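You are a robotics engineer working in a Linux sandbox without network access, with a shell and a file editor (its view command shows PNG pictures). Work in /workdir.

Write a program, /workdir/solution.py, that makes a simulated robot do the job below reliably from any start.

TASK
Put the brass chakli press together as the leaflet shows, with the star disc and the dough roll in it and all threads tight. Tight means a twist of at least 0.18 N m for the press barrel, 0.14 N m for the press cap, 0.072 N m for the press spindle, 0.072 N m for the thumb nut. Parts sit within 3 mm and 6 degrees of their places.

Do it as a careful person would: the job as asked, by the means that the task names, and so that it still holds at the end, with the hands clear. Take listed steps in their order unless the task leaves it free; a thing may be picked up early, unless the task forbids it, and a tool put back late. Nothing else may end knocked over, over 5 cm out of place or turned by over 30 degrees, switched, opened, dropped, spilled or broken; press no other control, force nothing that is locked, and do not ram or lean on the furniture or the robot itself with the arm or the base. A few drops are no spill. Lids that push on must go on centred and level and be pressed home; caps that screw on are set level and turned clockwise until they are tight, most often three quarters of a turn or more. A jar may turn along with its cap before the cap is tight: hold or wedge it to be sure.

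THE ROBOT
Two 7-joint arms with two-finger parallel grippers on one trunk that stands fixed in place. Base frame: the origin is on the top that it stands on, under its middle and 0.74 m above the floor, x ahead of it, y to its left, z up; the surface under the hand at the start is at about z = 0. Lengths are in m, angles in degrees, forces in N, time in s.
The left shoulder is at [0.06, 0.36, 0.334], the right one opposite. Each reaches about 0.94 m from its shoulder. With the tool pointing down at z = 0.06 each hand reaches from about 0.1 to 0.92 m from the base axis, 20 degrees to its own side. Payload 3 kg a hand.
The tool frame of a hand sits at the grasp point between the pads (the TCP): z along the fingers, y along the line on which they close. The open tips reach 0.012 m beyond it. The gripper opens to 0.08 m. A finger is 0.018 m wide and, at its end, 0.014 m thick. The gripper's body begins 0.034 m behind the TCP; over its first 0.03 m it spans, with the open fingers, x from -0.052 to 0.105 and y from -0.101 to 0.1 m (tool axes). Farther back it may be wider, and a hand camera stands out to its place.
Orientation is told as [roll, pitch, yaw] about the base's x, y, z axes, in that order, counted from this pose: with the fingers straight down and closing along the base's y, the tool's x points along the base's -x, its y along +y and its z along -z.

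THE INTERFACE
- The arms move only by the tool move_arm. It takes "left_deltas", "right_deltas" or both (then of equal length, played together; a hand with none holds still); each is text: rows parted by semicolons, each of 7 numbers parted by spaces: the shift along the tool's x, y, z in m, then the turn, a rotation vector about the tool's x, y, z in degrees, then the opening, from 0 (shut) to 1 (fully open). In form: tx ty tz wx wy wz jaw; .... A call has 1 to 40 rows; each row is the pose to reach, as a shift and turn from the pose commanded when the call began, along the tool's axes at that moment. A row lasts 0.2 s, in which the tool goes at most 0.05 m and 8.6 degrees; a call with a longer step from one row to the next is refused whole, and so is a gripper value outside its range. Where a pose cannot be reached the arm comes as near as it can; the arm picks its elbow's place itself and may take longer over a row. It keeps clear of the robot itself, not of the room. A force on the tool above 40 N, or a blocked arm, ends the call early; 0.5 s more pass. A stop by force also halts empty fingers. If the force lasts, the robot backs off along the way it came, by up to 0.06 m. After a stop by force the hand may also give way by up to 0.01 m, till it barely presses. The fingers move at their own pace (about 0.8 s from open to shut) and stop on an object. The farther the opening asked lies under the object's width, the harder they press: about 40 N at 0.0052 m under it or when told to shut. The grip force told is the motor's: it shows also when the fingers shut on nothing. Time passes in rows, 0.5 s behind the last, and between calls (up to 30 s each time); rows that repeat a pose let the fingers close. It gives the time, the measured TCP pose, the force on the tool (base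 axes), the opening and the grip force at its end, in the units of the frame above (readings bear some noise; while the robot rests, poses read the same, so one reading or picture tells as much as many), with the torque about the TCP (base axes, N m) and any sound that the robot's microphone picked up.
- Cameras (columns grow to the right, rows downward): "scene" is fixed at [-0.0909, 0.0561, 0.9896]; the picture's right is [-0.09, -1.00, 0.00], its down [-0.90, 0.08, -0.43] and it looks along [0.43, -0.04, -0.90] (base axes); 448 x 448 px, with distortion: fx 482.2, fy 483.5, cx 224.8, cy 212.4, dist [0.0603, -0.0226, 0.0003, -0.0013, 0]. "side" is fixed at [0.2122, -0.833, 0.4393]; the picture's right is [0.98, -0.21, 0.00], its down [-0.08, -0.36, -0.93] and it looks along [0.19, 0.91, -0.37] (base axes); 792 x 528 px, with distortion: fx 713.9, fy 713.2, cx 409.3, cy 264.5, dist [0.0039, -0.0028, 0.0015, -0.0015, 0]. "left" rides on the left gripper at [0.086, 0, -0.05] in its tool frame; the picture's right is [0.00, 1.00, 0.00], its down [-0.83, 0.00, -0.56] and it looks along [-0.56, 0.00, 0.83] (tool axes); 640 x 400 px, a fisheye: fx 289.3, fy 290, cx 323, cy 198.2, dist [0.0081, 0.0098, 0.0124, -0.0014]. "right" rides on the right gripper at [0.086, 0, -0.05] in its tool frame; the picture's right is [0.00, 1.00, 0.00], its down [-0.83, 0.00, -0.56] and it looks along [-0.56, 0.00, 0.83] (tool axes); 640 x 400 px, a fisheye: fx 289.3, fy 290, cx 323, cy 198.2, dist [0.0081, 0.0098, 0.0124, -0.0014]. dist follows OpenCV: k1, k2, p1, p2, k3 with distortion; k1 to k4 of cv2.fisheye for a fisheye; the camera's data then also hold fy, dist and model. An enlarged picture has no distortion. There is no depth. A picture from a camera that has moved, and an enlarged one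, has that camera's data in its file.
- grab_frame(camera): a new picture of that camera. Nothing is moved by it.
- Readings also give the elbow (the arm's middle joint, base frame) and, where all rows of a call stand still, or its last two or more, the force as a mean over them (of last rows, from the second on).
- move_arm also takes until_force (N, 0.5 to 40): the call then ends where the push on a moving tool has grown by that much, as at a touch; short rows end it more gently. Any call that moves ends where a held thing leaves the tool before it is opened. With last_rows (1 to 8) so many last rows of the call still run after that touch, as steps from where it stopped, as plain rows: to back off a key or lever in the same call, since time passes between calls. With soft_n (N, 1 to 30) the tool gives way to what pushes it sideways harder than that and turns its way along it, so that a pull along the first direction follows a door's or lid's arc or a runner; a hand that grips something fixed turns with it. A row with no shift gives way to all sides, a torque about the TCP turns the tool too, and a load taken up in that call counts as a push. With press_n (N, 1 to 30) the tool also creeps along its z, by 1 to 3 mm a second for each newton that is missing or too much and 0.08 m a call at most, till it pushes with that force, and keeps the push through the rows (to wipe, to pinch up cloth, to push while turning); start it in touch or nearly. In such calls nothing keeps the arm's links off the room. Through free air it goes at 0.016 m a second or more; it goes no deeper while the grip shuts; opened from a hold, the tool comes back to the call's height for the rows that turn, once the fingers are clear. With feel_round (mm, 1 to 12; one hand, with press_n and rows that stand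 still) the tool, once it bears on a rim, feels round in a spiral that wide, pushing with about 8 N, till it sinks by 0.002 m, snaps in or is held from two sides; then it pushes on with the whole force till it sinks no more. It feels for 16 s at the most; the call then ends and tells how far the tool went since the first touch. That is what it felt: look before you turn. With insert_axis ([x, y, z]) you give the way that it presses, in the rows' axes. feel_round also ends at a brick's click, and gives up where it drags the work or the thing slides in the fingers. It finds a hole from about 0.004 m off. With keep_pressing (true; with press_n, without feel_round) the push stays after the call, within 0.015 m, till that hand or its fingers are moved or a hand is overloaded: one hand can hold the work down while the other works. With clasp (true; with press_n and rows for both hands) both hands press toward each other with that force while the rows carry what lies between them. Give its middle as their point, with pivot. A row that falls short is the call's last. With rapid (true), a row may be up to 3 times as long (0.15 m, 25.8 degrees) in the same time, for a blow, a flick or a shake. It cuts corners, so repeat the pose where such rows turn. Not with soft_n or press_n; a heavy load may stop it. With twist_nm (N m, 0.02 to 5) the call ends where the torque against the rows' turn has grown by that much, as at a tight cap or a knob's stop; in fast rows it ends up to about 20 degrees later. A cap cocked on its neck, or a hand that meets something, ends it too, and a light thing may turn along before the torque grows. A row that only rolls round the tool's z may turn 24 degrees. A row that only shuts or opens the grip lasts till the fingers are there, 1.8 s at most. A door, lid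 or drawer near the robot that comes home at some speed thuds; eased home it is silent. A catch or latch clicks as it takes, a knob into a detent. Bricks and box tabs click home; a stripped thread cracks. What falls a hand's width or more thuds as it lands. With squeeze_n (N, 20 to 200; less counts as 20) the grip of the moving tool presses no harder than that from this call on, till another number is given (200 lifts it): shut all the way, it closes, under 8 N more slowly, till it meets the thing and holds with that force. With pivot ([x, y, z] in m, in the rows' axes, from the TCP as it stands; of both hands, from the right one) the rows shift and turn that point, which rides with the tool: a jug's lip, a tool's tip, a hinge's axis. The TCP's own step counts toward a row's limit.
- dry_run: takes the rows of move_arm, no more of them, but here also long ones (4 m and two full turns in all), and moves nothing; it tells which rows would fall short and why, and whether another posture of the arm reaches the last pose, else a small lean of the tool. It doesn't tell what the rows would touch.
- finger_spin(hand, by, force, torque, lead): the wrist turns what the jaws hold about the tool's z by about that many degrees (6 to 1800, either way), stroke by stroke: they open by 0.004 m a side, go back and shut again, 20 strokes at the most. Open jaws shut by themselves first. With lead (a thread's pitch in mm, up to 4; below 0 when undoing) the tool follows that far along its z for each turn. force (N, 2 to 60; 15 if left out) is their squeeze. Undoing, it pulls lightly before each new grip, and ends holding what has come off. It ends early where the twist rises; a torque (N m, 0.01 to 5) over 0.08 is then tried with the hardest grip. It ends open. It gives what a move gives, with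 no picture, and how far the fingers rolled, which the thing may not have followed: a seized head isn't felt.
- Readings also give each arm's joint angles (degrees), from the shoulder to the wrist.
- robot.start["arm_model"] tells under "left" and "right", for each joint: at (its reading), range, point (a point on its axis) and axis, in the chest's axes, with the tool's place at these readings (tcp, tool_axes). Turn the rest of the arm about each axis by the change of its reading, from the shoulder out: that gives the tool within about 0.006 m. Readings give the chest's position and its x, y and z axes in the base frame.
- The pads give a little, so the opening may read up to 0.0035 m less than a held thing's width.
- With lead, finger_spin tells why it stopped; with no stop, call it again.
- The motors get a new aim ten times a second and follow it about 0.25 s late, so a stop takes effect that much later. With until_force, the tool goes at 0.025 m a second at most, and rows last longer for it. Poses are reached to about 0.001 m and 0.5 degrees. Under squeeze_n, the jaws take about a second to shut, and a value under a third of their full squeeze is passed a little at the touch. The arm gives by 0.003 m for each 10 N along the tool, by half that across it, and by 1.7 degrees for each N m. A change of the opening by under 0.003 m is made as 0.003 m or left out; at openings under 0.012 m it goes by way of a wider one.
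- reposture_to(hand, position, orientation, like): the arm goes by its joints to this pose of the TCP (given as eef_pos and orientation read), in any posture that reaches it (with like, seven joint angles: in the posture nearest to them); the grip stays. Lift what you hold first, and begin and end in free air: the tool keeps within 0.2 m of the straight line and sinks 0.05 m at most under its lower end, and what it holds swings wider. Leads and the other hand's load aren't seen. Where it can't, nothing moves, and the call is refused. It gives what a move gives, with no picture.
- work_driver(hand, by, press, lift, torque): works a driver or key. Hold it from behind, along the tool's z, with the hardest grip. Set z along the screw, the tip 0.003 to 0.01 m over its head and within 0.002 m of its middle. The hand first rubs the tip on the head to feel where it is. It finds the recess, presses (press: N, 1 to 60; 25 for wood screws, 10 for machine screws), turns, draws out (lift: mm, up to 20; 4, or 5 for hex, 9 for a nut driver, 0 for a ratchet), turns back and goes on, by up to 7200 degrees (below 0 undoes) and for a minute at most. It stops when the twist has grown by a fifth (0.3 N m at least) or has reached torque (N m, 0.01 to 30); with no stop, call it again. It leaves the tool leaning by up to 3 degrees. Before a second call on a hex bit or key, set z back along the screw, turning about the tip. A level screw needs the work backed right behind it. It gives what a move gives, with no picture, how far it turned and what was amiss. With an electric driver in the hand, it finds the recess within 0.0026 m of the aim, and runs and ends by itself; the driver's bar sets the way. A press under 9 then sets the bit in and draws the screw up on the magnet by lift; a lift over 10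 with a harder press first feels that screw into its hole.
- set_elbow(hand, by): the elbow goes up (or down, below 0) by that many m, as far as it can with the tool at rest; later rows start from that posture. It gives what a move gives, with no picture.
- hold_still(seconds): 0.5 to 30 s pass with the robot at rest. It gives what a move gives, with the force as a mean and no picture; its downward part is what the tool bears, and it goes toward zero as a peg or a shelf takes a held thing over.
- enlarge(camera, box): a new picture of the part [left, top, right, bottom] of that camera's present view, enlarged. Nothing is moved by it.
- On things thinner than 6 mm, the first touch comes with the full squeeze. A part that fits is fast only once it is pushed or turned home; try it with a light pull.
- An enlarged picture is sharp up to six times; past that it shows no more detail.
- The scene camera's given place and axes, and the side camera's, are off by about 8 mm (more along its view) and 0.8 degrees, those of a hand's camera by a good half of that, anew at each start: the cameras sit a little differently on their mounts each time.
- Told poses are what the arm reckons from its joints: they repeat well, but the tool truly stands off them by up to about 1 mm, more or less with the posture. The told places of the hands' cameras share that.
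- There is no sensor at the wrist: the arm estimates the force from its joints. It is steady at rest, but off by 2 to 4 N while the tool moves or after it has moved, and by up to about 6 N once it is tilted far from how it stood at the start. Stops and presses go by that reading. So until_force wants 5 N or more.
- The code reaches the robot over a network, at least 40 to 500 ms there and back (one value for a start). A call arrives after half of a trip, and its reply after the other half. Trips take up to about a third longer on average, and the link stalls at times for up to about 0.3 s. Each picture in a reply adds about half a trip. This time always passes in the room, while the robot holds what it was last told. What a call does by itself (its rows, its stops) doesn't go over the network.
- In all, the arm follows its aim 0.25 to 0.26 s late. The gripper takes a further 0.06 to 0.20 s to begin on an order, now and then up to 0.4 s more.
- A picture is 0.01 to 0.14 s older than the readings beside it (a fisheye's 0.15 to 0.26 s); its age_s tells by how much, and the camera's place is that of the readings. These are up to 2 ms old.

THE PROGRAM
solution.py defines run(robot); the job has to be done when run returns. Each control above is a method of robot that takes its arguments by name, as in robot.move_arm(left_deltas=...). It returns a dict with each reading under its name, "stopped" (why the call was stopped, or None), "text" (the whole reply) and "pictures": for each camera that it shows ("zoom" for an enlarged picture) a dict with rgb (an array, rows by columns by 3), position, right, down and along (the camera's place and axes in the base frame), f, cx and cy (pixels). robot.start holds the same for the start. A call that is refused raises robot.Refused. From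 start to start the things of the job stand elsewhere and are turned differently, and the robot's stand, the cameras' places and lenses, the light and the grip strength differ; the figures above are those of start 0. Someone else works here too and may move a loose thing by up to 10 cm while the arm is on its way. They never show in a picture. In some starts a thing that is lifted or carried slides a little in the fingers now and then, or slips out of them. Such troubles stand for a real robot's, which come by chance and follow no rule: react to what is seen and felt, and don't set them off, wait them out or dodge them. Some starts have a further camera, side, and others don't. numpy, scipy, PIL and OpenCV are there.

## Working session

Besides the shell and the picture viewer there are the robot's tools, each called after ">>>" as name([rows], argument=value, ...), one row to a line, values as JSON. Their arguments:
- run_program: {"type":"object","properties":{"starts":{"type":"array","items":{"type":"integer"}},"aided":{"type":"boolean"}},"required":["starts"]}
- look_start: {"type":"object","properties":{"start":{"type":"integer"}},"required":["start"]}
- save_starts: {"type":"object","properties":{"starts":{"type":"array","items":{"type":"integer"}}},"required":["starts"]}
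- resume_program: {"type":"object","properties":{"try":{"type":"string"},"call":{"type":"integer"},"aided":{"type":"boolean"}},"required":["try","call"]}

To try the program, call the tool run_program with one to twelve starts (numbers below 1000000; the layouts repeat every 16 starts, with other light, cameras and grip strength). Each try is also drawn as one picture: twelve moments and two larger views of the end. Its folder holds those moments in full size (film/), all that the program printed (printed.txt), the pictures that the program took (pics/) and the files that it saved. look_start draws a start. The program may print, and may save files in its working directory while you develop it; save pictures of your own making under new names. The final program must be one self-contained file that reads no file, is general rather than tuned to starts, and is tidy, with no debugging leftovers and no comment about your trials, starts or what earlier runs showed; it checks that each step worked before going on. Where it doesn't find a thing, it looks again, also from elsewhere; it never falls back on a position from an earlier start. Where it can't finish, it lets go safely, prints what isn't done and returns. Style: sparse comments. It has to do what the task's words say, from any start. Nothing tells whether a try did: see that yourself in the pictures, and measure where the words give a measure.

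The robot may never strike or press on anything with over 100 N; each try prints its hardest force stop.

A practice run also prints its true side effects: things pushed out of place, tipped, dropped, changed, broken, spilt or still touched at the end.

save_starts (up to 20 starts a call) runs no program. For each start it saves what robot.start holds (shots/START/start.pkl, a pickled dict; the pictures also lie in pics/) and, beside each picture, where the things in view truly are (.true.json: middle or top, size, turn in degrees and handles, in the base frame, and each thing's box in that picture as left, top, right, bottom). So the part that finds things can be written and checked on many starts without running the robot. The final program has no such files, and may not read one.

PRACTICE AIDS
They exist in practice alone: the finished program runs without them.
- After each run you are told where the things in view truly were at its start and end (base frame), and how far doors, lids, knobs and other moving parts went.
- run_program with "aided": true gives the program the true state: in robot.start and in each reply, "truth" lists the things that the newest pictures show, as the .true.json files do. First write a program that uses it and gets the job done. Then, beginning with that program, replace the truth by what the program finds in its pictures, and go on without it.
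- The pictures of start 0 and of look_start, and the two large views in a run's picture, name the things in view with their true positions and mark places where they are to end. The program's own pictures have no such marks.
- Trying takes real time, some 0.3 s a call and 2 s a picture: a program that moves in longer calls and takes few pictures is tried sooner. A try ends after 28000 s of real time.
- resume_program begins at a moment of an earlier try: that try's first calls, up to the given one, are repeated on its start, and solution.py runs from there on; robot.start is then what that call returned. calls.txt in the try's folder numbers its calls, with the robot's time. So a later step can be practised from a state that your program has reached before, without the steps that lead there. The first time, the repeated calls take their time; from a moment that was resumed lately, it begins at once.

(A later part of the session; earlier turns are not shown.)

```bash
cd /workdir && for s in 0 11 13 1 9 12 14 15; do echo "=== $s"; grep -n "<< lock" -B16 runs/060_start$s/log.txt | grep "#" | tail -13 | cut -c1-290 | sed 's/^[0-9]*-  *//'; done 2>&1 | head -120
```

```text
=== 0
#434 move_arm 2 rows to 0 0 0 0 0 3 0  -> l t715.1 p[0.2365, 0.0293, 0.2493] o[0.1, 0.1, -101.4] F[-1.8, -1.2, -5.6] Tz-1.00 gap0.0576 g21.8 q[64, -24, -2, 156, -1, 47, -38]  
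#435 move_arm 2 rows to 0 0 0 0 0 3 0  -> l t716.3 p[0.2366, 0.0294, 0.2493] o[0.0, 0.0, -104.3] F[0.1, -2.5, -6.8] Tz-1.06 gap0.0576 g20.5 q[64, -24, -2, 156, -1, 47, -41]  
#436 grab_frame  {'camera': 'scene'} -> l t716.3 p[0.2366, 0.0294, 0.2493] o[0.0, 0.0, -104.3] F[0.1, -2.5, -6.8] Tz-1.06 gap0.0576 g20.5 q[64, -24, -2, 156, -1, 47, -41]  
#437 grab_frame  {'camera': 'left'} -> l t716.3 p[0.2366, 0.0294, 0.2493] o[0.0, 0.0, -104.3] F[0.1, -2.5, -6.8] Tz-1.06 gap0.0576 g20.5 q[64, -24, -2, 156, -1, 47, -41]  
#438 move_arm 1 rows to 0 0 0 0 0 0 1  -> r t718.3 p[0.2363, 0.0287, 0.1654] o[0.2, -84.5, 139.7] F[3.9, -1.0, -0.7] Tz-0.23 gap0.0800 g0.0 q[9, 23, 29, 141, 71, 80, -159]  
#439 reposture_to   -> r t719.5 p[0.2973, -0.0222, 0.1728] o[0.5, -84.4, 139.3] F[1.4, 0.9, 0.4] Tz-0.13 gap0.0800 g0.0 q[3, 23, 24, 137, 62, 86, -157]  
#440 reposture_to   -> r t723.0 p[0.261, -0.2869, 0.6723] o[-0.2, 0.1, 65.1] F[1.2, 0.0, -0.7] Tz0.10 gap0.0800 g0.1 q[20, -45, 0, 105, 0, 120, -45]  
#441 move_arm 10 rows to 0.0001 -0.0003 0.1403 0 -0.1 0 0  -> l t725.8 p[0.2356, 0.0286, 0.1096] o[0.1, 0.0, -104.7] F[-0.1, 0.5, -6.0] Tz-0.23 gap0.0576 g21.1 q[64, 0, -2, 161, 0, 20, -42]  
#442 move_arm 3 rows to 0.0004 0.0001 0.0111 0.1 0 0 0 {'until_force': 8.0} -> l t727.1 p[0.2356, 0.0289, 0.0982] o[0.0, 0.1, -104.7] F[-1.0, -0.3, -5.8] Tz-0.34 gap0.0576 g21.3 q[64, 2, -2, 161, 0, 17, -42]  
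#443 move_arm 3 rows to 0.0003 0.0003 0.0057 0 -0.1 0 0 {'until_force': 8.0} -> l t728.5 p[0.2359, 0.0296, 0.0926] o[0.0, 0.1, -104.7] F[0.0, -0.6, -5.8] Tz-0.29 gap0.0576 g20.9 q[64, 3, -2, 161, 0, 16, -43]  
#444 move_arm 3 rows to -0.0002 0.0003 0.0031 0 -0.1 0 0 {'until_force': 8.0} -> l t729.8 p[0.2359, 0.0297, 0.0901] o[0.1, -0.4, -104.7] F[-0.1, -0.1, -3.4] Tz-0.30 gap0.0576 g20.7 q[64, 4, -1, 161, 1, 15, -44]  
#445 move_arm 1 rows to 0 0 0 0 0 0 1  -> l t731.1 p[0.2368, 0.0289, 0.0898] o[-0.1, -0.4, -104.6] F[1.4, 1.4, 2.8] Tz-0.27 gap0.0795 g0.1 q[63, 4, -1, 160, 2, 16, -44]  
#446 move_arm 4 rows to 0 0 -0.05 0 0 0 1  -> l t732.6 p[0.2363, 0.0298, 0.1378] o[0.2, -0.4, -104.6] F[0.9, 0.1, -7.2] Tz-0.01 gap0.0796 g0.1 q[63, -6, -1, 161, 0, 25, -43]  
=== 11
#555 move_arm 2 rows to 0 0 0 0 0 3 0  -> l t970.5 p[0.2356, -0.0168, 0.2499] o[-0.8, 0.1, -111.3] F[0.2, 4.0, -4.1] Tz-0.63 gap0.0571 g31.5 q[57, -16, 8, 149, 4, 48, -49]  
#556 move_arm 2 rows to 0 0 0 0 0 3 0  -> l t971.7 p[0.2352, -0.0169, 0.2499] o[-0.8, 0.1, -113.8] F[0.3, 3.6, -4.7] Tz-0.73 gap0.0571 g31.1 q[57, -16, 8, 149, 4, 48, -52]  
#557 grab_frame  {'camera': 'scene'} -> l t971.7 p[0.2352, -0.0169, 0.2499] o[-0.8, 0.1, -113.8] F[0.3, 3.6, -4.7] Tz-0.73 gap0.0571 g31.1 q[57, -16, 8, 149, 4, 48, -52]  
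#558 grab_frame  {'camera': 'left'} -> l t971.7 p[0.2352, -0.0169, 0.2499] o[-0.8, 0.1, -113.8] F[0.3, 3.6, -4.7] Tz-0.73 gap0.0571 g31.1 q[57, -16, 8, 149, 4, 48, -52]  
#559 move_arm 1 rows to 0 0 0 0 0 0 1  -> r t973.8 p[0.234, -0.0167, 0.1646] o[1.3, -84.4, 127.9] F[-0.7, -0.3, -0.9] Tz-0.00 gap0.0799 g0.0 q[13, 15, 19, 152, 80, 82, -165]  
#560 reposture_to   -> r t975.1 p[0.2853, -0.0785, 0.1726] o[1.6, -84.1, 128.4] F[-1.2, 1.3, -0.4] Tz0.03 gap0.0799 g0.0 q[6, 15, 12, 148, 67, 88, -163]  
#561 reposture_to   -> r t978.9 p[0.2613, -0.2866, 0.6724] o[-0.1, -0.2, 65.0] F[-1.0, 1.1, 0.3] Tz0.15 gap0.0799 g0.1 q[20, -45, 0, 105, 0, 120, -45]  
#562 move_arm 10 rows to -0 0.0004 0.14 -0.7 0 0 0  -> l t981.6 p[0.2348, -0.0169, 0.1094] o[0.4, -0.1, -113.9] F[-0.9, 3.0, -4.8] Tz-0.05 gap0.0571 g30.8 q[56, 5, 9, 154, -3, 21, -47]  
#563 move_arm 3 rows to -0.0001 -0.0006 0.0106 0.4 0.1 0 0 {'until_force': 8.0} -> l t983.1 p[0.2346, -0.0165, 0.099] o[-0.1, -0.2, -114.0] F[-0.2, 1.7, -4.1] Tz0.08 gap0.0571 g31.4 q[55, 7, 9, 153, -2, 20, -47]  
#564 move_arm 4 rows to -0.0004 -0.0004 0.0062 -0.1 0.2 -0.1 0 {'until_force': 8.0} -> l t984.7 p[0.2336, -0.0173, 0.0923] o[-0.3, 0.3, -114.0] F[0.0, 2.7, -4.9] Tz-0.09 gap0.0571 g31.3 q[56, 8, 9, 153, -4, 20, -46]  
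#565 move_arm 2 rows to 0.0005 -0 0.0025 -0.3 -0.3 -0.1 0 {'until_force': 8.0} -> l t985.9 p[0.2337, -0.0164, 0.091] o[0.3, 0.0, -114.0] F[1.1, 1.7, -2.9] Tz-0.15 gap0.0571 g31.4 q[56, 8, 9, 154, -4, 18, -46]  
#566 move_arm 1 rows to 0 0 0 0 0 0 1  -> l t987.1 p[0.2336, -0.0162, 0.0903] o[0.3, 0.0, -114.0] F[-0.2, 0.6, 0.9] Tz-0.15 gap0.0799 g0.1 q[56, 8, 9, 154, -4, 18, -45]  
#567 move_arm 4 rows to 0 0 -0.05 0 0 0 1  -> l t988.7 p[0.2331, -0.0164, 0.1403] o[0.3, -0.1, -114.0] F[-1.1, 2.3, 1.9] Tz-0.04 gap0.0799 g0.0 q[55, -1, 10, 154, 0, 27, -49]  
=== 13
#494 move_arm 2 rows to 0 0 0 0 0 3 0  -> l t787.6 p[0.2845, 0.0325, 0.2492] o[0.0, 0.0, -85.4] F[-1.1, -1.4, -6.4] Tz-0.79 gap0.0570 g36.6 q[51, -20, 4, 153, 2, 47, -31]  
#495 move_arm 2 rows to 0 0 0 0 0 3 0  -> l t788.6 p[0.2835, 0.0326, 0.2494] o[-0.2, 0.3, -89.3] F[-1.1, 1.2, -6.9] Tz-0.68 gap0.0570 g37.1 q[52, -19, 4, 152, 2, 47, -35]  
#496 grab_frame  {'camera': 'scene'} -> l t788.6 p[0.2835, 0.0326, 0.2494] o[-0.2, 0.3, -89.3] F[-1.1, 1.2, -6.9] Tz-0.68 gap0.0570 g37.1 q[52, -19, 4, 152, 2, 47, -35]  
#497 grab_frame  {'camera': 'left'} -> l t788.6 p[0.2835, 0.0326, 0.2494] o[-0.2, 0.3, -89.3] F[-1.1, 1.2, -6.9] Tz-0.68 gap0.0570 g37.1 q[52, -19, 4, 152, 2, 47, -35]  
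#498 move_arm 1 rows to 0 0 0 0 0 0 1  -> r t790.2 p[0.2835, 0.0323, 0.1649] o[1.1, -84.3, 138.4] F[1.9, 0.9, -1.3] Tz0.06 gap0.0799 g0.1 q[3, 28, 32, 134, 66, 79, -155]  
#499 reposture_to   -> r t791.3 p[0.3454, -0.019, 0.1728] o[0.5, -84.2, 139.6] F[0.8, 1.2, -0.3] Tz0.12 gap0.0799 g0.1 q[-2, 29, 27, 129, 57, 86, -152]  
#500 reposture_to   -> r t794.6 p[0.2614, -0.2866, 0.6722] o[0.1, 0.0, 65.0] F[1.2, 0.5, -0.3] Tz0.12 gap0.0799 g0.1 q[20, -45, 0, 105, 0, 120, -45]  
#501 move_arm 10 rows to -0.0003 -0 0.1402 -0 -0.1 0 0  -> l t797.3 p[0.2843, 0.033, 0.1091] o[0.0, 0.1, -88.6] F[-1.7, -1.5, -4.6] Tz-0.14 gap0.0570 g37.0 q[50, 2, 5, 157, -1, 21, -32]  
#502 move_arm 3 rows to -0.0005 0 0.0103 -0 -0.1 0 0 {'until_force': 8.0} -> l t798.5 p[0.2843, 0.0322, 0.0988] o[0.0, 0.1, -88.6] F[-2.0, 1.0, -5.0] Tz-0.04 gap0.0570 g36.5 q[50, 4, 5, 157, -1, 19, -32]  
#503 move_arm 4 rows to -0.0001 0.0001 0.006 -0 -0.1 0 0 {'until_force': 8.0} -> l t799.9 p[0.2842, 0.0318, 0.0928] o[0.0, 0.1, -88.6] F[-0.6, 1.2, -6.2] Tz0.02 gap0.0570 g36.7 q[50, 6, 5, 156, -2, 18, -32]  
#504 move_arm 3 rows to 0.0003 0.0002 0.003 -0 -0.1 0 0 {'until_force': 8.0} -> l t801.5 p[0.2841, 0.032, 0.09] o[0.0, 0.1, -88.6] F[-1.1, 0.4, -5.2] Tz0.06 gap0.0570 g36.6 q[50, 6, 5, 156, -2, 17, -32] STOP in row 3 (left hand): the force on the tool changed by as much as was asked
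#505 move_arm 1 rows to 0 0 0 0 0 0 1  -> l t802.7 p[0.2842, 0.032, 0.0901] o[0.0, 0.1, -88.6] F[-0.9, -0.2, 0.1] Tz0.11 gap0.0799 g0.1 q[50, 6, 5, 156, -2, 17, -32]  
#506 move_arm 4 rows to 0 0 -0.05 0 0 0 1  -> l t804.2 p[0.2843, 0.0324, 0.1401] o[0.0, -0.1, -88.6] F[-0.6, -0.6, -2.3] Tz0.16 gap0.0799 g0.1 q[50, -3, 6, 157, 1, 26, -34]  
=== 1
#472 move_arm 2 rows to 0 0 0 0 0 3 0  -> r t726.7 p[0.2871, 0.1313, 0.2506] o[0.3, -0.3, 121.6] F[-1.3, -2.0, -6.4] Tz-0.83 gap0.0577 g43.3 q[58, 4, 8, 126, 0, 50, -56]  
#473 move_arm 2 rows to 0 0 0 0 0 3 0  -> r t727.7 p[0.2873, 0.1313, 0.2506] o[0.5, -0.4, 119.2] F[-1.2, -1.0, -8.0] Tz-1.12 gap0.0577 g42.9 q[58, 5, 8, 126, 0, 50, -54]  
#474 grab_frame  {'camera': 'scene'} -> r t727.7 p[0.2873, 0.1313, 0.2506] o[0.5, -0.4, 119.2] F[-1.2, -1.0, -8.0] Tz-1.12 gap0.0577 g42.9 q[58, 5, 8, 126, 0, 50, -54]  
#475 grab_frame  {'camera': 'right'} -> r t727.7 p[0.2873, 0.1313, 0.2506] o[0.5, -0.4, 119.2] F[-1.2, -1.0, -8.0] Tz-1.12 gap0.0577 g42.9 q[58, 5, 8, 126, 0, 50, -54]  
#476 move_arm 1 rows to 0 0 0 0 0 0 1  -> l t729.3 p[0.2867, 0.1337, 0.1646] o[2.8, -84.2, -133.4] F[0.8, -1.1, -4.5] Tz-0.21 gap0.0797 g0.1 q[-3, 15, 13, 150, 58, 90, -165]  
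#477 reposture_to   -> l t730.3 p[0.3379, 0.195, 0.1729] o[-0.4, -84.4, -129.6] F[0.2, -1.2, -4.5] Tz-0.26 gap0.0797 g0.0 q[-8, 18, 8, 142, 49, 96, -163]  
#478 reposture_to   -> l t733.9 p[0.2607, 0.2871, 0.6728] o[-0.1, 0.0, -64.8] F[-0.7, 0.7, -0.9] Tz-0.11 gap0.0797 g0.1 q[20, -45, 0, 105, 0, 120, -45]  
#479 move_arm 10 rows to -0.0008 -0.0005 0.1408 0.1 0.2 0 0  -> r t736.5 p[0.287, 0.133, 0.1094] o[0.1, -0.2, 117.8] F[-0.4, 0.0, -7.4] Tz0.08 gap0.0577 g43.1 q[60, 20, 5, 129, -3, 31, -51]  
#480 move_arm 3 rows to 0.0003 -0.0001 0.0108 0.1 0.2 0 0 {'until_force': 8.0} -> r t737.7 p[0.2869, 0.133, 0.0986] o[0.1, -0.2, 117.8] F[-0.8, -1.3, -7.6] Tz-0.01 gap0.0577 g43.5 q[60, 22, 5, 129, -3, 30, -50]  
#481 move_arm 4 rows to 0.0003 -0.0001 0.006 0.1 0.2 0 0 {'until_force': 8.0} -> r t739.1 p[0.2873, 0.1325, 0.0924] o[-0.1, 0.3, 117.7] F[-1.0, -0.3, -7.7] Tz-0.02 gap0.0577 g43.1 q[61, 22, 4, 129, -4, 29, -50]  
#482 move_arm 2 rows to -0.0002 -0.0001 0.0028 -0.1 -0.3 -0.1 0 {'until_force': 8.0} -> r t740.1 p[0.2874, 0.1325, 0.0913] o[-0.1, 0.2, 117.8] F[-0.6, -1.0, -4.0] Tz-0.01 gap0.0577 g42.9 q[60, 22, 4, 129, -4, 29, -50]  
#483 move_arm 1 rows to 0 0 0 0 0 0 1  -> r t741.2 p[0.2874, 0.133, 0.0901] o[-0.1, 0.2, 117.8] F[-0.5, 0.3, -2.0] Tz0.05 gap0.0797 g0.0 q[60, 23, 4, 129, -4, 29, -50]  
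#484 move_arm 4 rows to 0 0 -0.05 0 0 0 1  -> r t742.6 p[0.2872, 0.1326, 0.1396] o[-0.1, 0.2, 117.7] F[-1.7, 0.0, -1.6] Tz0.20 gap0.0797 g0.0 q[60, 16, 6, 129, -3, 35, -50]  
=== 9
#442 move_arm 2 rows to 0 0 0 0 0 3 0  -> l t675.3 p[0.2847, 0.0327, 0.2499] o[-0.5, 0.1, -79.2] F[-3.5, -0.6, -6.4] Tz-0.18 gap0.0576 g24.9 q[34, -21, 22, 152, 11, 48, -32]  
#443 move_arm 2 rows to 0 0 0 0 0 3 0  -> l t676.3 p[0.2843, 0.0327, 0.25] o[-0.3, -0.2, -81.4] F[-0.4, -1.4, -7.2] Tz-0.64 gap0.0576 g24.7 q[34, -21, 22, 152, 11, 48, -34]  
#444 grab_frame  {'camera': 'scene'} -> l t676.3 p[0.2843, 0.0327, 0.25] o[-0.3, -0.2, -81.4] F[-0.4, -1.4, -7.2] Tz-0.64 gap0.0576 g24.7 q[34, -21, 22, 152, 11, 48, -34]  
#445 grab_frame  {'camera': 'left'} -> l t676.3 p[0.2843, 0.0327, 0.25] o[-0.3, -0.2, -81.4] F[-0.4, -1.4, -7.2] Tz-0.64 gap0.0576 g24.7 q[34, -21, 22, 152, 11, 48, -34]  
#446 move_arm 1 rows to 0 0 0 0 0 0 1  -> r t678.1 p[0.2841, 0.0335, 0.1643] o[-1.0, -84.3, 130.4] F[0.2, -1.8, -0.2] Tz0.25 gap0.0796 g0.1 q[6, 23, 28, 140, 78, 77, -159]  
#447 reposture_to   -> r t679.2 p[0.3352, -0.028, 0.1731] o[-0.4, -84.3, 130.3] F[-0.4, -0.8, -3.6] Tz0.02 gap0.0796 g0.1 q[1, 22, 22, 138, 68, 84, -157]  
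#448 reposture_to   -> r t682.7 p[0.2615, -0.2869, 0.6726] o[-0.1, -0.1, 64.9] F[0.8, 1.6, -4.1] Tz0.04 gap0.0796 g0.0 q[20, -45, 0, 105, 0, 120, -45]  
#449 move_arm 10 rows to -0.0007 -0.0003 0.1397 -0.1 -0.3 0 0  -> l t685.3 p[0.2844, 0.0319, 0.1101] o[-0.3, -0.2, -81.6] F[-1.6, 0.8, -5.2] Tz0.00 gap0.0576 g25.0 q[31, 3, 24, 157, -2, 21, -25]  
#450 move_arm 3 rows to 0.0003 0.0002 0.0109 -0.3 0.2 -0 0 {'until_force': 8.0} -> l t686.8 p[0.2847, 0.032, 0.0992] o[0.4, 0.2, -81.7] F[-1.0, -1.0, -5.5] Tz0.03 gap0.0576 g25.2 q[31, 5, 23, 156, -7, 19, -21]  
#451 move_arm 4 rows to 0.0003 -0.0001 0.006 0.4 -0.2 -0.1 0 {'until_force': 8.0} -> l t688.2 p[0.2847, 0.0323, 0.0933] o[0.1, -0.3, -81.7] F[-0.9, 0.4, -5.0] Tz-0.13 gap0.0576 g25.2 q[31, 6, 23, 157, -8, 18, -21]  
#452 move_arm 3 rows to 0.0002 -0.0001 0.0031 0.1 0.3 -0.1 0 {'until_force': 8.0} -> l t689.4 p[0.2848, 0.0323, 0.0915] o[-0.1, 0.1, -81.3] F[-0.4, 0.7, -2.1] Tz-0.03 gap0.0576 g25.3 q[31, 7, 22, 156, -8, 18, -20]  
#453 move_arm 1 rows to 0 0 0 0 0 0 1  -> l t690.6 p[0.2846, 0.0323, 0.0905] o[-0.1, 0.1, -81.3] F[0.7, 0.1, 1.1] Tz-0.10 gap0.0800 g0.0 q[31, 7, 22, 156, -8, 18, -20]  
#454 move_arm 4 rows to 0 0 -0.05 0 0 0 1  -> l t692.1 p[0.2843, 0.0324, 0.1403] o[-0.1, 0.0, -81.4] F[0.0, -1.1, -2.1] Tz-0.00 gap0.0800 g0.1 q[31, -4, 25, 157, 4, 27, -28]  
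=== 12
#435 move_arm 2 rows to 0 0 0 0 0 3 0  -> l t664.2 p[0.2839, 0.0339, 0.2507] o[0.1, -0.3, -88.8] F[1.8, -0.7, -3.3] Tz-0.82 gap0.0579 g22.4 q[36, -21, 20, 153, 10, 47, -41]  
#436 move_arm 2 rows to 0 0 0 0 0 3 0  -> l t665.2 p[0.2837, 0.0341, 0.2513] o[0.1, -0.3, -91.9] F[-1.9, 2.1, -1.4] Tz-0.49 gap0.0581 g23.0 q[37, -21, 19, 153, 9, 47, -44]  
#437 grab_frame  {'camera': 'scene'} -> l t665.2 p[0.2837, 0.0341, 0.2513] o[0.1, -0.3, -91.9] F[-1.9, 2.1, -1.4] Tz-0.49 gap0.0581 g23.0 q[37, -21, 19, 153, 9, 47, -44]  
#438 grab_frame  {'camera': 'left'} -> l t665.2 p[0.2837, 0.0341, 0.2513] o[0.1, -0.3, -91.9] F[-1.9, 2.1, -1.4] Tz-0.49 gap0.0581 g23.0 q[37, -21, 19, 153, 9, 47, -44]  
#439 move_arm 1 rows to 0 0 0 0 0 0 1  -> r t666.9 p[0.2845, 0.0326, 0.1644] o[0.7, -84.3, 139.0] F[0.7, -0.1, -2.9] Tz0.14 gap0.0796 g0.1 q[3, 28, 32, 134, 65, 79, -154]  
#440 reposture_to   -> r t668.7 p[0.3452, -0.018, 0.1725] o[0.2, -84.2, 139.9] F[0.9, 0.4, -2.2] Tz0.10 gap0.0796 g0.1 q[-2, 29, 27, 129, 57, 86, -152]  
#441 reposture_to   -> r t672.0 p[0.261, -0.2865, 0.6725] o[0.1, -0.1, 65.1] F[0.0, -0.2, -1.2] Tz-0.04 gap0.0796 g0.0 q[20, -45, 0, 105, 0, 120, -45]  
#442 move_arm 10 rows to 0.0004 0.0011 0.1398 -0.2 0.4 -0 0  -> l t674.7 p[0.2847, 0.0332, 0.1097] o[0.1, 0.2, -93.1] F[-0.8, -0.4, -6.2] Tz0.01 gap0.0581 g23.2 q[34, 2, 21, 157, -3, 21, -35]  
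#443 move_arm 3 rows to -0.0002 -0.0004 0.011 0.1 -0.2 -0 0 {'until_force': 8.0} -> l t675.9 p[0.2841, 0.0336, 0.0988] o[0.1, 0.3, -93.0] F[0.1, 0.4, -5.5] Tz0.01 gap0.0581 g22.8 q[34, 5, 21, 157, -6, 19, -33]  
#444 move_arm 4 rows to -0.0005 -0.0001 0.0061 0.1 -0.3 0.1 0 {'until_force': 8.0} -> l t677.3 p[0.2841, 0.0333, 0.0932] o[-0.3, -0.3, -93.1] F[0.0, -0.1, -7.2] Tz0.05 gap0.0581 g23.2 q[34, 6, 21, 157, -6, 18, -34]  
#445 move_arm 3 rows to -0.0004 -0.0001 0.0035 -0.3 0.3 -0 0 {'until_force': 8.0} -> l t678.7 p[0.2841, 0.0324, 0.0927] o[0.1, 0.0, -93.1] F[0.4, -0.8, -6.5] Tz0.07 gap0.0581 g23.4 q[34, 6, 20, 157, -7, 18, -32] STOP in row 3 (left hand): the force on the tool changed by as much as 
#446 move_arm 1 rows to 0 0 0 0 0 0 1  -> l t679.7 p[0.2842, 0.0323, 0.0928] o[0.1, -0.1, -93.1] F[-0.2, 0.1, 0.1] Tz0.00 gap0.0801 g0.1 q[34, 6, 20, 157, -7, 18, -32]  
#447 move_arm 4 rows to 0 0 -0.05 0 0 0 1  -> l t681.1 p[0.2838, 0.0328, 0.1429] o[0.1, -0.1, -93.1] F[-0.6, 0.9, 0.7] Tz0.06 gap0.0801 g0.1 q[34, -4, 22, 157, 4, 27, -40]  
=== 14
#410 move_arm 2 rows to 0 0 0 0 0 3 0  -> l t707.4 p[0.2836, -0.0681, 0.2489] o[-0.2, 0.1, -116.1] F[-0.5, 2.7, -5.3] Tz0.05 gap0.0574 g20.4 q[30, -5, 32, 137, 4, 48, -57]  
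#411 move_arm 2 rows to 0 0 0 0 0 3 0  -> l t708.7 p[0.284, -0.0684, 0.2489] o[-0.1, 0.1, -118.7] F[-0.5, 2.0, -6.1] Tz-0.08 gap0.0574 g19.9 q[30, -5, 32, 137, 4, 48, -59]  
#412 grab_frame  {'camera': 'scene'} -> l t708.7 p[0.284, -0.0684, 0.2489] o[-0.1, 0.1, -118.7] F[-0.5, 2.0, -6.1] Tz-0.08 gap0.0574 g19.9 q[30, -5, 32, 137, 4, 48, -59]  
#413 grab_frame  {'camera': 'left'} -> l t708.7 p[0.284, -0.0684, 0.2489] o[-0.1, 0.1, -118.7] F[-0.5, 2.0, -6.1] Tz-0.08 gap0.0574 g19.9 q[30, -5, 32, 137, 4, 48, -59]  
#414 move_arm 1 rows to 0 0 0 0 0 0 1  -> r t711.0 p[0.2849, -0.0683, 0.1649] o[-3.8, -84.1, 133.2] F[-6.1, -2.4, 2.3] Tz-0.14 gap0.0798 g0.1 q[4, 17, 16, 148, 68, 86, -164]  
#415 reposture_to   -> r t712.3 p[0.3359, -0.1294, 0.1729] o[-0.5, -84.5, 130.5] F[-6.4, -0.8, 2.8] Tz-0.06 gap0.0798 g0.0 q[-1, 19, 10, 142, 58, 92, -161]  
#416 reposture_to   -> r t716.0 p[0.2618, -0.2869, 0.6729] o[0.0, -0.2, 65.1] F[-0.8, 0.1, -1.8] Tz0.12 gap0.0798 g0.1 q[20, -45, 0, 105, 0, 120, -45]  
#417 move_arm 10 rows to -0.0003 -0.0004 0.1396 0.3 -0.3 -0 0  -> l t718.8 p[0.2842, -0.0683, 0.1091] o[-0.1, -0.2, -118.5] F[-0.5, 1.4, -4.7] Tz0.09 gap0.0574 g20.2 q[32, 15, 28, 140, -15, 27, -46]  
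#418 move_arm 3 rows to 0 0.0001 0.0105 -0.1 0.2 -0 0 {'until_force': 8.0} -> l t720.2 p[0.2837, -0.0686, 0.0988] o[-0.2, -0.2, -118.6] F[0.0, 1.9, -4.3] Tz0.06 gap0.0574 g20.2 q[33, 16, 27, 140, -16, 26, -44]  
#419 move_arm 4 rows to 0.0004 0.0004 0.0062 -0.2 0.2 -0.1 0 {'until_force': 8.0} -> l t721.9 p[0.2846, -0.0682, 0.0928] o[0.3, 0.2, -118.5] F[0.4, 1.1, -4.8] Tz0.14 gap0.0574 g19.7 q[34, 17, 26, 140, -18, 25, -43]  
#420 move_arm 3 rows to -0.0003 -0.0001 0.0032 0.3 -0.2 -0 0 {'until_force': 8.0} -> l t723.2 p[0.2843, -0.0687, 0.0903] o[-0.2, 0.1, -118.5] F[0.2, 1.5, -2.7] Tz0.13 gap0.0574 g19.6 q[34, 18, 26, 140, -18, 25, -43]  
#421 move_arm 1 rows to 0 0 0 0 0 0 1  -> l t724.6 p[0.2843, -0.0686, 0.0894] o[-0.3, 0.1, -118.5] F[0.2, 1.0, 1.7] Tz0.11 gap0.0799 g0.2 q[34, 18, 26, 140, -18, 25, -43]  
#422 move_arm 4 rows to 0 0 -0.05 0 0 0 1  -> l t726.2 p[0.2842, -0.0683, 0.1393] o[-0.3, 0.0, -118.5] F[-0.5, 0.6, 2.5] Tz0.07 gap0.0799 g0.0 q[30, 10, 31, 140, -10, 32, -49]  
=== 15
#486 move_arm 2 rows to 0 0 0 0 0 3 0  -> l t889.5 p[0.2869, 0.0308, 0.2507] o[0.0, 0.0, -85.0] F[-1.8, 3.7, -4.6] Tz-0.52 gap0.0572 g19.4 q[33, -21, 23, 152, 11, 48, -38]  
#487 move_arm 2 rows to 0 0 0 0 0 3 0  -> l t890.7 p[0.2861, 0.031, 0.2505] o[0.0, -0.1, -88.0] F[-2.7, 1.9, -6.8] Tz-0.52 gap0.0573 g19.8 q[33, -21, 23, 152, 11, 48, -41]  
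#488 grab_frame  {'camera': 'scene'} -> l t890.7 p[0.2861, 0.031, 0.2505] o[0.0, -0.1, -88.0] F[-2.7, 1.9, -6.8] Tz-0.52 gap0.0573 g19.8 q[33, -21, 23, 152, 11, 48, -41]  
#489 grab_frame  {'camera': 'left'} -> l t890.7 p[0.2861, 0.031, 0.2505] o[0.0, -0.1, -88.0] F[-2.7, 1.9, -6.8] Tz-0.52 gap0.0573 g19.8 q[33, -21, 23, 152, 11, 48, -41]  
#490 move_arm 1 rows to 0 0 0 0 0 0 1  -> r t893.1 p[0.2863, 0.0314, 0.1652] o[-1.1, -84.3, 130.9] F[-0.9, -0.4, 2.0] Tz-0.11 gap0.0800 g0.1 q[7, 23, 27, 140, 77, 78, -159]  
#491 reposture_to   -> r t894.5 p[0.3381, -0.0298, 0.1733] o[-1.2, -84.2, 130.9] F[0.8, -0.9, 1.6] Tz0.10 gap0.0800 g0.1 q[1, 22, 22, 137, 68, 84, -157]  
#492 reposture_to   -> r t898.1 p[0.2611, -0.2868, 0.6724] o[0.2, 0.0, 64.8] F[1.1, 0.9, -0.3] Tz0.08 gap0.0800 g0.0 q[20, -45, 0, 105, 0, 120, -45]  
#493 move_arm 10 rows to -0.0004 -0.0012 0.1399 0.4 0.1 0 0  -> l t901.0 p[0.2867, 0.03, 0.1094] o[-0.1, 0.1, -88.6] F[-0.9, 0.2, -8.3] Tz-0.20 gap0.0573 g19.7 q[30, 3, 25, 156, -4, 21, -30]  
#494 move_arm 3 rows to 0.0001 0.0001 0.0106 -0.1 -0.1 0 0 {'until_force': 8.0} -> l t902.4 p[0.2866, 0.0305, 0.0989] o[-0.1, 0.1, -88.6] F[-0.8, 0.0, -7.3] Tz-0.17 gap0.0573 g19.9 q[30, 5, 24, 156, -6, 20, -28]  
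#495 move_arm 4 rows to -0.0001 0.0001 0.0061 -0.1 -0.1 0 0 {'until_force': 8.0} -> l t903.9 p[0.2868, 0.0306, 0.093] o[0.1, -0.3, -88.6] F[-0.4, 1.5, -8.2] Tz-0.34 gap0.0573 g19.4 q[30, 7, 24, 156, -8, 18, -27]  
#496 move_arm 3 rows to -0.0003 -0 0.0032 0.1 0.3 0 0 {'until_force': 8.0} -> l t905.4 p[0.287, 0.0307, 0.0922] o[-0.1, -0.1, -88.6] F[-0.9, 1.2, -8.7] Tz-0.28 gap0.0573 g19.3 q[30, 7, 24, 156, -8, 18, -27] STOP in row 3 (left hand): the force on the tool changed by as much as was a
#497 move_arm 1 rows to 0 0 0 0 0 0 1  -> l t906.7 p[0.2871, 0.0305, 0.0924] o[0.0, -0.1, -88.6] F[0.9, 1.6, -1.5] Tz-0.24 gap0.0800 g0.1 q[30, 7, 24, 156, -8, 18, -27]  
#498 move_arm 4 rows to 0 0 -0.05 0 0 0 1  -> l t908.3 p[0.287, 0.0306, 0.1423] o[-0.1, -0.1, -88.6] F[-0.5, 0.6, -2.5] Tz-0.01 gap0.0800 g0.1 q[30, -4, 26, 156, 4, 27, -36]  
```

```bash
cd /workdir && grep -n "<< lock" -A22 runs/060_start0/log.txt | cut -c1-300; cat src/h_grips.py | sed -n 1,120p
```

```text
791:<< lock 0.9s 
792-   #447 grab_frame  {'camera': 'scene'} -> l t732.6 p[0.2363, 0.0298, 0.1378] o[0.2, -0.4, -104.6] F[0.9, 0.1, -7.2] Tz-0.01 gap0.0796 g0.1 q[63, -6, -1, 161, 0, 25, -43]  
793-   #448 grab_frame  {'camera': 'left'} -> l t732.6 p[0.2363, 0.0298, 0.1378] o[0.2, -0.4, -104.6] F[0.9, 0.1, -7.2] Tz-0.01 gap0.0796 g0.1 q[63, -6, -1, 161, 0, 25, -43]  
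794-   #449 move_arm 8 rows to -0.0003 -0.0001 0.0388 0.2 0.4 0 1 {'until_force': 8.0} -> l t735.7 p[0.2366, 0.0291, 0.0986] o[-0.3, 0.0, -104.7] F[-0.9, 0.7, -5.0] Tz-0.39 gap0.0796 g0.1 q[63, 2, -1, 160, 1, 18, -43]  
795-   #450 move_arm 3 rows to -0.0001 -0.0003 0.0056 -0.3 -0 -0.1 1 {'until_force': 8.0} -> l t737.0 p[0.2358, 0.0295, 0.0927] o[-0.3, 0.0, -104.7] F[-1.0, 0.7, -5.8] Tz-0.26 gap0.0796 g0.0 q[63, 3, -1, 160, 1, 17, -43]  
796-   #451 move_arm 2 rows to -0.0003 0.0004 0.0027 -0.3 -0 -0.1 1 {'until_force': 8.0} -> l t738.2 p[0.2359, 0.0291, 0.0909] o[0.3, 0.1, -104.1] F[-0.3, 0.9, -5.5] Tz-0.35 gap0.0796 g0.3 q[63, 4, -1, 161, -1, 16, -41]  
797-   #452 move_arm 1 rows to 0 0 0 0 0 0 0  -> l t740.3 p[0.236, 0.0284, 0.0923] o[0.1, -0.2, -104.2] F[-2.7, -0.5, -0.1] Tz-0.27 gap0.0574 g18.3 q[63, 3, -1, 161, 0, 16, -42]  
798-   #453 move_arm 4 rows to -0.0002 0.0001 -0.06 0 0 0 0  -> l t741.9 p[0.2355, 0.0288, 0.1528] o[0.2, -0.1, -104.2] F[1.5, 0.1, -7.3] Tz-0.27 gap0.0574 g18.5 q[62, -9, 0, 161, 0, 28, -42]  
799-   #454 move_arm 1 rows to 0 0 0 0 0 0 0.78  -> l t743.0 p[0.2357, 0.0286, 0.1527] o[0.2, -0.2, -104.2] F[0.9, -0.5, -1.1] Tz-0.24 gap0.0624 g0.1 q[62, -9, 0, 161, 0, 28, -42]  
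800-   #455 hold_still  {'seconds': 2} -> l t745.7 p[0.2356, 0.0287, 0.1526] o[0.2, -0.1, -104.2] F[0.9, -0.5, -1.0] Tz-0.24 gap0.0624 g0.0 q[62, -9, 0, 161, 0, 28, -42]  
801-   #456 grab_frame  {'camera': 'scene'} -> l t745.7 p[0.2356, 0.0287, 0.1526] o[0.2, -0.1, -104.2] F[0.9, -0.5, -1.0] Tz-0.24 gap0.0624 g0.0 q[62, -9, 0, 161, 0, 28, -42]  
802-   #457 grab_frame  {'camera': 'left'} -> l t745.7 p[0.2356, 0.0287, 0.1526] o[0.2, -0.1, -104.2] F[0.9, -0.5, -1.0] Tz-0.24 gap0.0624 g0.0 q[62, -9, 0, 161, 0, 28, -42]  


# ---------------------------------------------------------------- choosing grips

@dataclass(eq=False)
class Grip:
    """The tool on a part: turned round the part's axis, then slanted off it about the closing line."""
    where: np.ndarray
    width: float
    around: float
    slant: float
    back: float


def grips(width, height, slants=(0,), backs=(0,), arounds=range(0, 360, 15), x=0, tip=0):
    return [Grip(shift(x * MM, 0, height * MM) @ turn(EZ, around) @ turn(EY, slant) @ turn(EX, tip)
                 @ pose(axes=TOOL_DOWN) @ shift(z=-back * MM), width * MM, around, slant, back)
            for around in arounds for slant in slants for back in backs]


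def either_way(low, high, step=5):
    return sorted({sign * slant for slant in range(low, high + 1, step) for sign in (-1, 1)})


def by_the_ends(length, x=0):
    return [grip for tip in (-90, 90) for grip in grips(length, length / 2, backs=(*SHALLOW, 11, 13), x=x, tip=tip)]


SKIM = 6.5
SHALLOW = (0, 3, 6, 8.5)
ANY_SLANT = either_way(0, 180, 10)
WORKING_GRIPS = {
    DISC: grips(48, 8) + grips(48, 8, backs=(SKIM,)), BARREL: grips(50, 81), DOUGH: grips(39.5, 48),
    PISTON: grips(14, 29), CAP: grips(22, 27), SPINDLE: grips(18, 79), CRANK: grips(20, 14, arounds=(0,)),
    NUT: grips(23, 14.5),
}
RIGHTING_GRIPS = {
    DISC: [],
    BARREL: grips(50, 74, either_way(25, 70)) + grips(50, 16, either_way(110, 155)),
    DOUGH: grips(39.5, 31, either_way(0, 75)),
    PISTON: grips(14, 24, either_way(0, 110), SHALLOW),
    CAP: grips(58, 7, either_way(0, 180), SHALLOW) + grips(22, 22, either_way(0, 60), SHALLOW),
    SPINDLE: grips(18, 76, either_way(25, 75), SHALLOW),
    CRANK: grips(17.5, 30, either_way(0, 130), SHALLOW, x=60),
    NUT: grips(23, 9, either_way(0, 180), SHALLOW),
}
SHIFTING_GRIPS = {
    DISC: [],
    BARREL: [grip for height in (14, 30, 45, 60, 76) for grip in grips(50, height, ANY_SLANT, (0, 4, 7))],
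    DOUGH: grips(39.5, 25, ANY_SLANT, SHALLOW) + by_the_ends(49.6),
    PISTON: grips(14, 20, ANY_SLANT, SHALLOW) + grips(43, 1.5, ANY_SLANT, SHALLOW) + by_the_ends(32.5),
    CAP: grips(58, 7, ANY_SLANT, SHALLOW) + grips(22, 22, ANY_SLANT, SHALLOW),
    SPINDLE: grips(18, 76, ANY_SLANT, SHALLOW) + grips(9.8, 56, ANY_SLANT, SHALLOW),
    CRANK: (grips(17.5, 30, ANY_SLANT, SHALLOW, x=60) + grips(20, 6, ANY_SLANT, SHALLOW, (0, 180))
            + by_the_ends(8, x=30)),
    NUT: grips(23, 9, ANY_SLANT, SHALLOW) + grips(23, 13, ANY_SLANT, SHALLOW) + by_the_ends(17),
}
MAY_LEAN = {BARREL: 5, DOUGH: 10, PISTON: 25, CAP: 25, SPINDLE: 0, CRANK: 20, NUT: 20, DISC: 0}
APPROACH = 0.05


@dataclass
class Pick:
    """A way to take a part. rest is the pose in which it is then set down; a working grip has none."""
    cost: float
    grip: Grip
    opening: float
    hand: Hand = None
    postures: np.ndarray = None
    rest: np.ndarray = None


def tidy_frame(thing):
    """Gives a round part the frame whose x points highest, so that grips square to the table are among its grips."""
    if not thing.shape.turned:
        return thing
    where = thing.where
    if thing.shape is DOUGH and where[2, 2] < -0.5:
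        where = flipped(thing).where
    return replace(thing, where=frame(where[:3, 3], where[:3, 2], EZ if abs(where[2, 2]) < 0.97 else EX))


def level(thing):
    return thing.turned(np.cross(thing.where[:3, 2], EZ), lean(thing.where))


def flipped(thing):
    middle = shift(z=thing.shape.height / 2)
    return replace(thing, where=thing.where @ middle @ turn(EX, 180) @ inverse(middle))


def clear_picks(room, thing, choice):
    """The grips that the open hand can get to without a touch, the best first."""
    air = airborne(room.boards, thing)
    thing = thing.moved(shift(z=-air * (abs(air) < 0.003)))
    choice = [g for g in choice if thing.where[2] @ g.where[:, 2] < -0.45 and abs(thing.where[2] @ g.where[:, 1]) < 0.55]
    picks = []
    for spare, extra in ((0.016, 0.0), (0.008, 0.8)):
        for width in {g.width for g in choice}:
            group, opening = [g for g in choice if g.width == width], min(width + spare, FULL_GAP)
            tools = np.array([thing.where @ g.where for g in group])
            near = np.full(len(group), np.inf)
            for back in (0, 0.015, 0.03, APPROACH):
                live = np.flatnonzero(near > 0.0012)
                if len(live):
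                    open_hand = tools[live] @ shift(z=-back)
                    near[live] = np.minimum(near[live], room.tool_clearance(open_hand, opening, extra=thing))
            lever = norm(tools[:, :2, 3] - thing.middle[:2])
            costs = extra + 2 * (1 - ramp(near, 0.001, 0.007)) + 30 * lever + 3 * np.abs(tools[:, 2, 1]) + tools[:, 2, 2] + 1
            picks += [Pick(cost + g.back / 6, g, opening) for g, d, cost in zip(group, near, costs) if d > 0.0012]
    return sorted(picks, key=lambda p: p.cost)


def reachable_picks(room, thing, picks, hands):
    """The picks with the hand and the postures for each, the best first. hands tells each hand's handicap."""
    found = []
    for hand, handicap in hands.items() if picks else ():
        tools = [thing.where @ p.grip.where for p in picks]
        postures, costs = room.postures(hand, [[t @ shift(z=-APPROACH), t, shift(z=0.07) @ t] for t in tools])
        found += [replace(p, cost=p.cost + cost + handicap + room.whim(), hand=hand, postures=q)
```

```bash
cd /workdir && cat src/d_shapes.py | sed -n 60,136p
```

```text
        return found


RING = Shape("ring", [lathe((28.4, 0), (29, 0.6), (29, 13.4), (28.4, 14))], (0, 0, 6),
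             bore=[lathe((19, 0)), lathe((19, 3)), lathe((25.5, 13.5))])
RING_FACE = Shape("ring", [lathe((29, 13.4), (28.4, 14))], (0, 0, 6), bore=[lathe((19, 3))], tint="lit",
                  members=[RING])
DISC = Shape("star disc", [lathe((24, 0), (24, 2))], (0, 0, 1))
FULL_RING = Shape("ring", RING.solids, (0, 0, 6), members=[RING, DISC])
SPARE = Shape("spare disc", DISC.solids, (0, 0, 1))
BARREL = Shape("barrel", [lathe((24.6, 0), (25, 8), (25, 82), (24.6, 90))], (0, 0, 45))
BORE = 22 * MM
DOUGH = Shape("dough roll", [lathe((17.5, 0), (19.5, 2.6), (20.4, 25), (19.5, 47.3), (17.8, 49.6))],
              (0, 0, 25), tint="dough")
PISTON = Shape("piston", [lathe((21.5, 0), (21.5, 2.4), (7, 4)), lathe((7, 4), (7, 31.5), (6, 32.5), sides=36)],
               (0, 0, 8.5))
CAP = Shape("cap", [lathe((29, 0), (29, 11.5), (27.5, 13)), lathe((11, 13), (11, 27), sides=36)], (0, 0, 11))
SPINDLE_HEAD = [lathe((9, 70), (9, 82), sides=36), lathe((4.96, 82), (4.96, 94), sides=24),
                lathe((3, 94), (3, 101), (2, 102.5), sides=24)]
SPINDLE = Shape("spindle", [lathe((4.9, 0), (4.9, 70), sides=24), *SPINDLE_HEAD], (0, 0, 56))
KNOB_PIECE = lathe((6, 8), (8.3, 13.5), (9, 37), (8.3, 40.5), (6, 43), x=60, sides=36)
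CRANK = Shape("crank", [slab([(x, side * y) for side in (-1, 1) for x, y in ((-5, 6.4), (11, 6), (62, 2.4))], 0, 8, 5),
                        lathe((9.9, 8), (9.9, 11.2), (9.1, 12), sides=36), KNOB_PIECE], (28, 0, 7),
              turned=False, bright=2)
KNOB = Shape("knob", [KNOB_PIECE], (60, 0, 25), members=[CRANK])
NUT = Shape("thumb nut", [lathe((8, 0), (8, 4.2), sides=36), lathe((11.5, 4.2), (11.5, 12.8), (8.9, 17), sides=36)],
            (0, 0, 9.5))

BOARD = Shape("board", [slab(oblong(100, 95), 0, 8, 15)], (0, 0, 4), tint="white", turned=False)
HOLDER = Shape("holder", [lathe((17, 0), (15, 36))], (0, 0, 18), tint="white")
PEDESTAL = Shape("pedestal", [lathe((14, 0), (14, 14))], (0, 0, 7), tint="white")
LEAFLET = Shape("leaflet", [(np.array([(x, y, z) for y in (-0.21, 0.21)
                                       for x, z in ((0, 0), (0.193, 0), (0.19, 0.265))]), False)],
                (96, 0, 0), tint="white", turned=False)
LEAFLET_SLOPE = unit((-0.265, 0, 0.187))


def stack(parts):
    """One shape for parts that stand on a common axis, given with the heights of their feet."""
    solids = [(points + (0, 0, height), is_round) for shape, height in parts
              for points, is_round in shape.solids[:shape.bright]]
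    top = max(points[:, 2].max() for points, _ in solids)
    shapes = [shape for shape, _ in parts]
    return Shape("press", solids, (0, 0, top / 2 / MM), turned=CRANK not in shapes, members=[*shapes, DISC, DOUGH, PISTON])


@dataclass(eq=False)
class Thing:
    shape: Shape
    where: np.ndarray
    quality: float = 0.0

    @property
    def middle(self):
        return apply(self.where, self.shape.middle)

    @property
    def points(self):
        return apply(self.where, self.shape.points)

    @property
    def top(self):
        return self.points[:, 2].max()

    def moved(self, change):
        return replace(self, where=change @ self.where)

    def spun(self, degrees):
        return replace(self, where=self.where @ turn(EZ, degrees))

    def turned(self, axis, degrees):
        return self.moved(pose(self.middle) @ turn(axis, degrees) @ pose(-self.middle))

    def distance(self, points):
        local = apply(inverse(self.where), points)
        d = self.shape.distance(local)
        return np.maximum(d, local @ LEAFLET_SLOPE) if self.shape is LEAFLET else d
```

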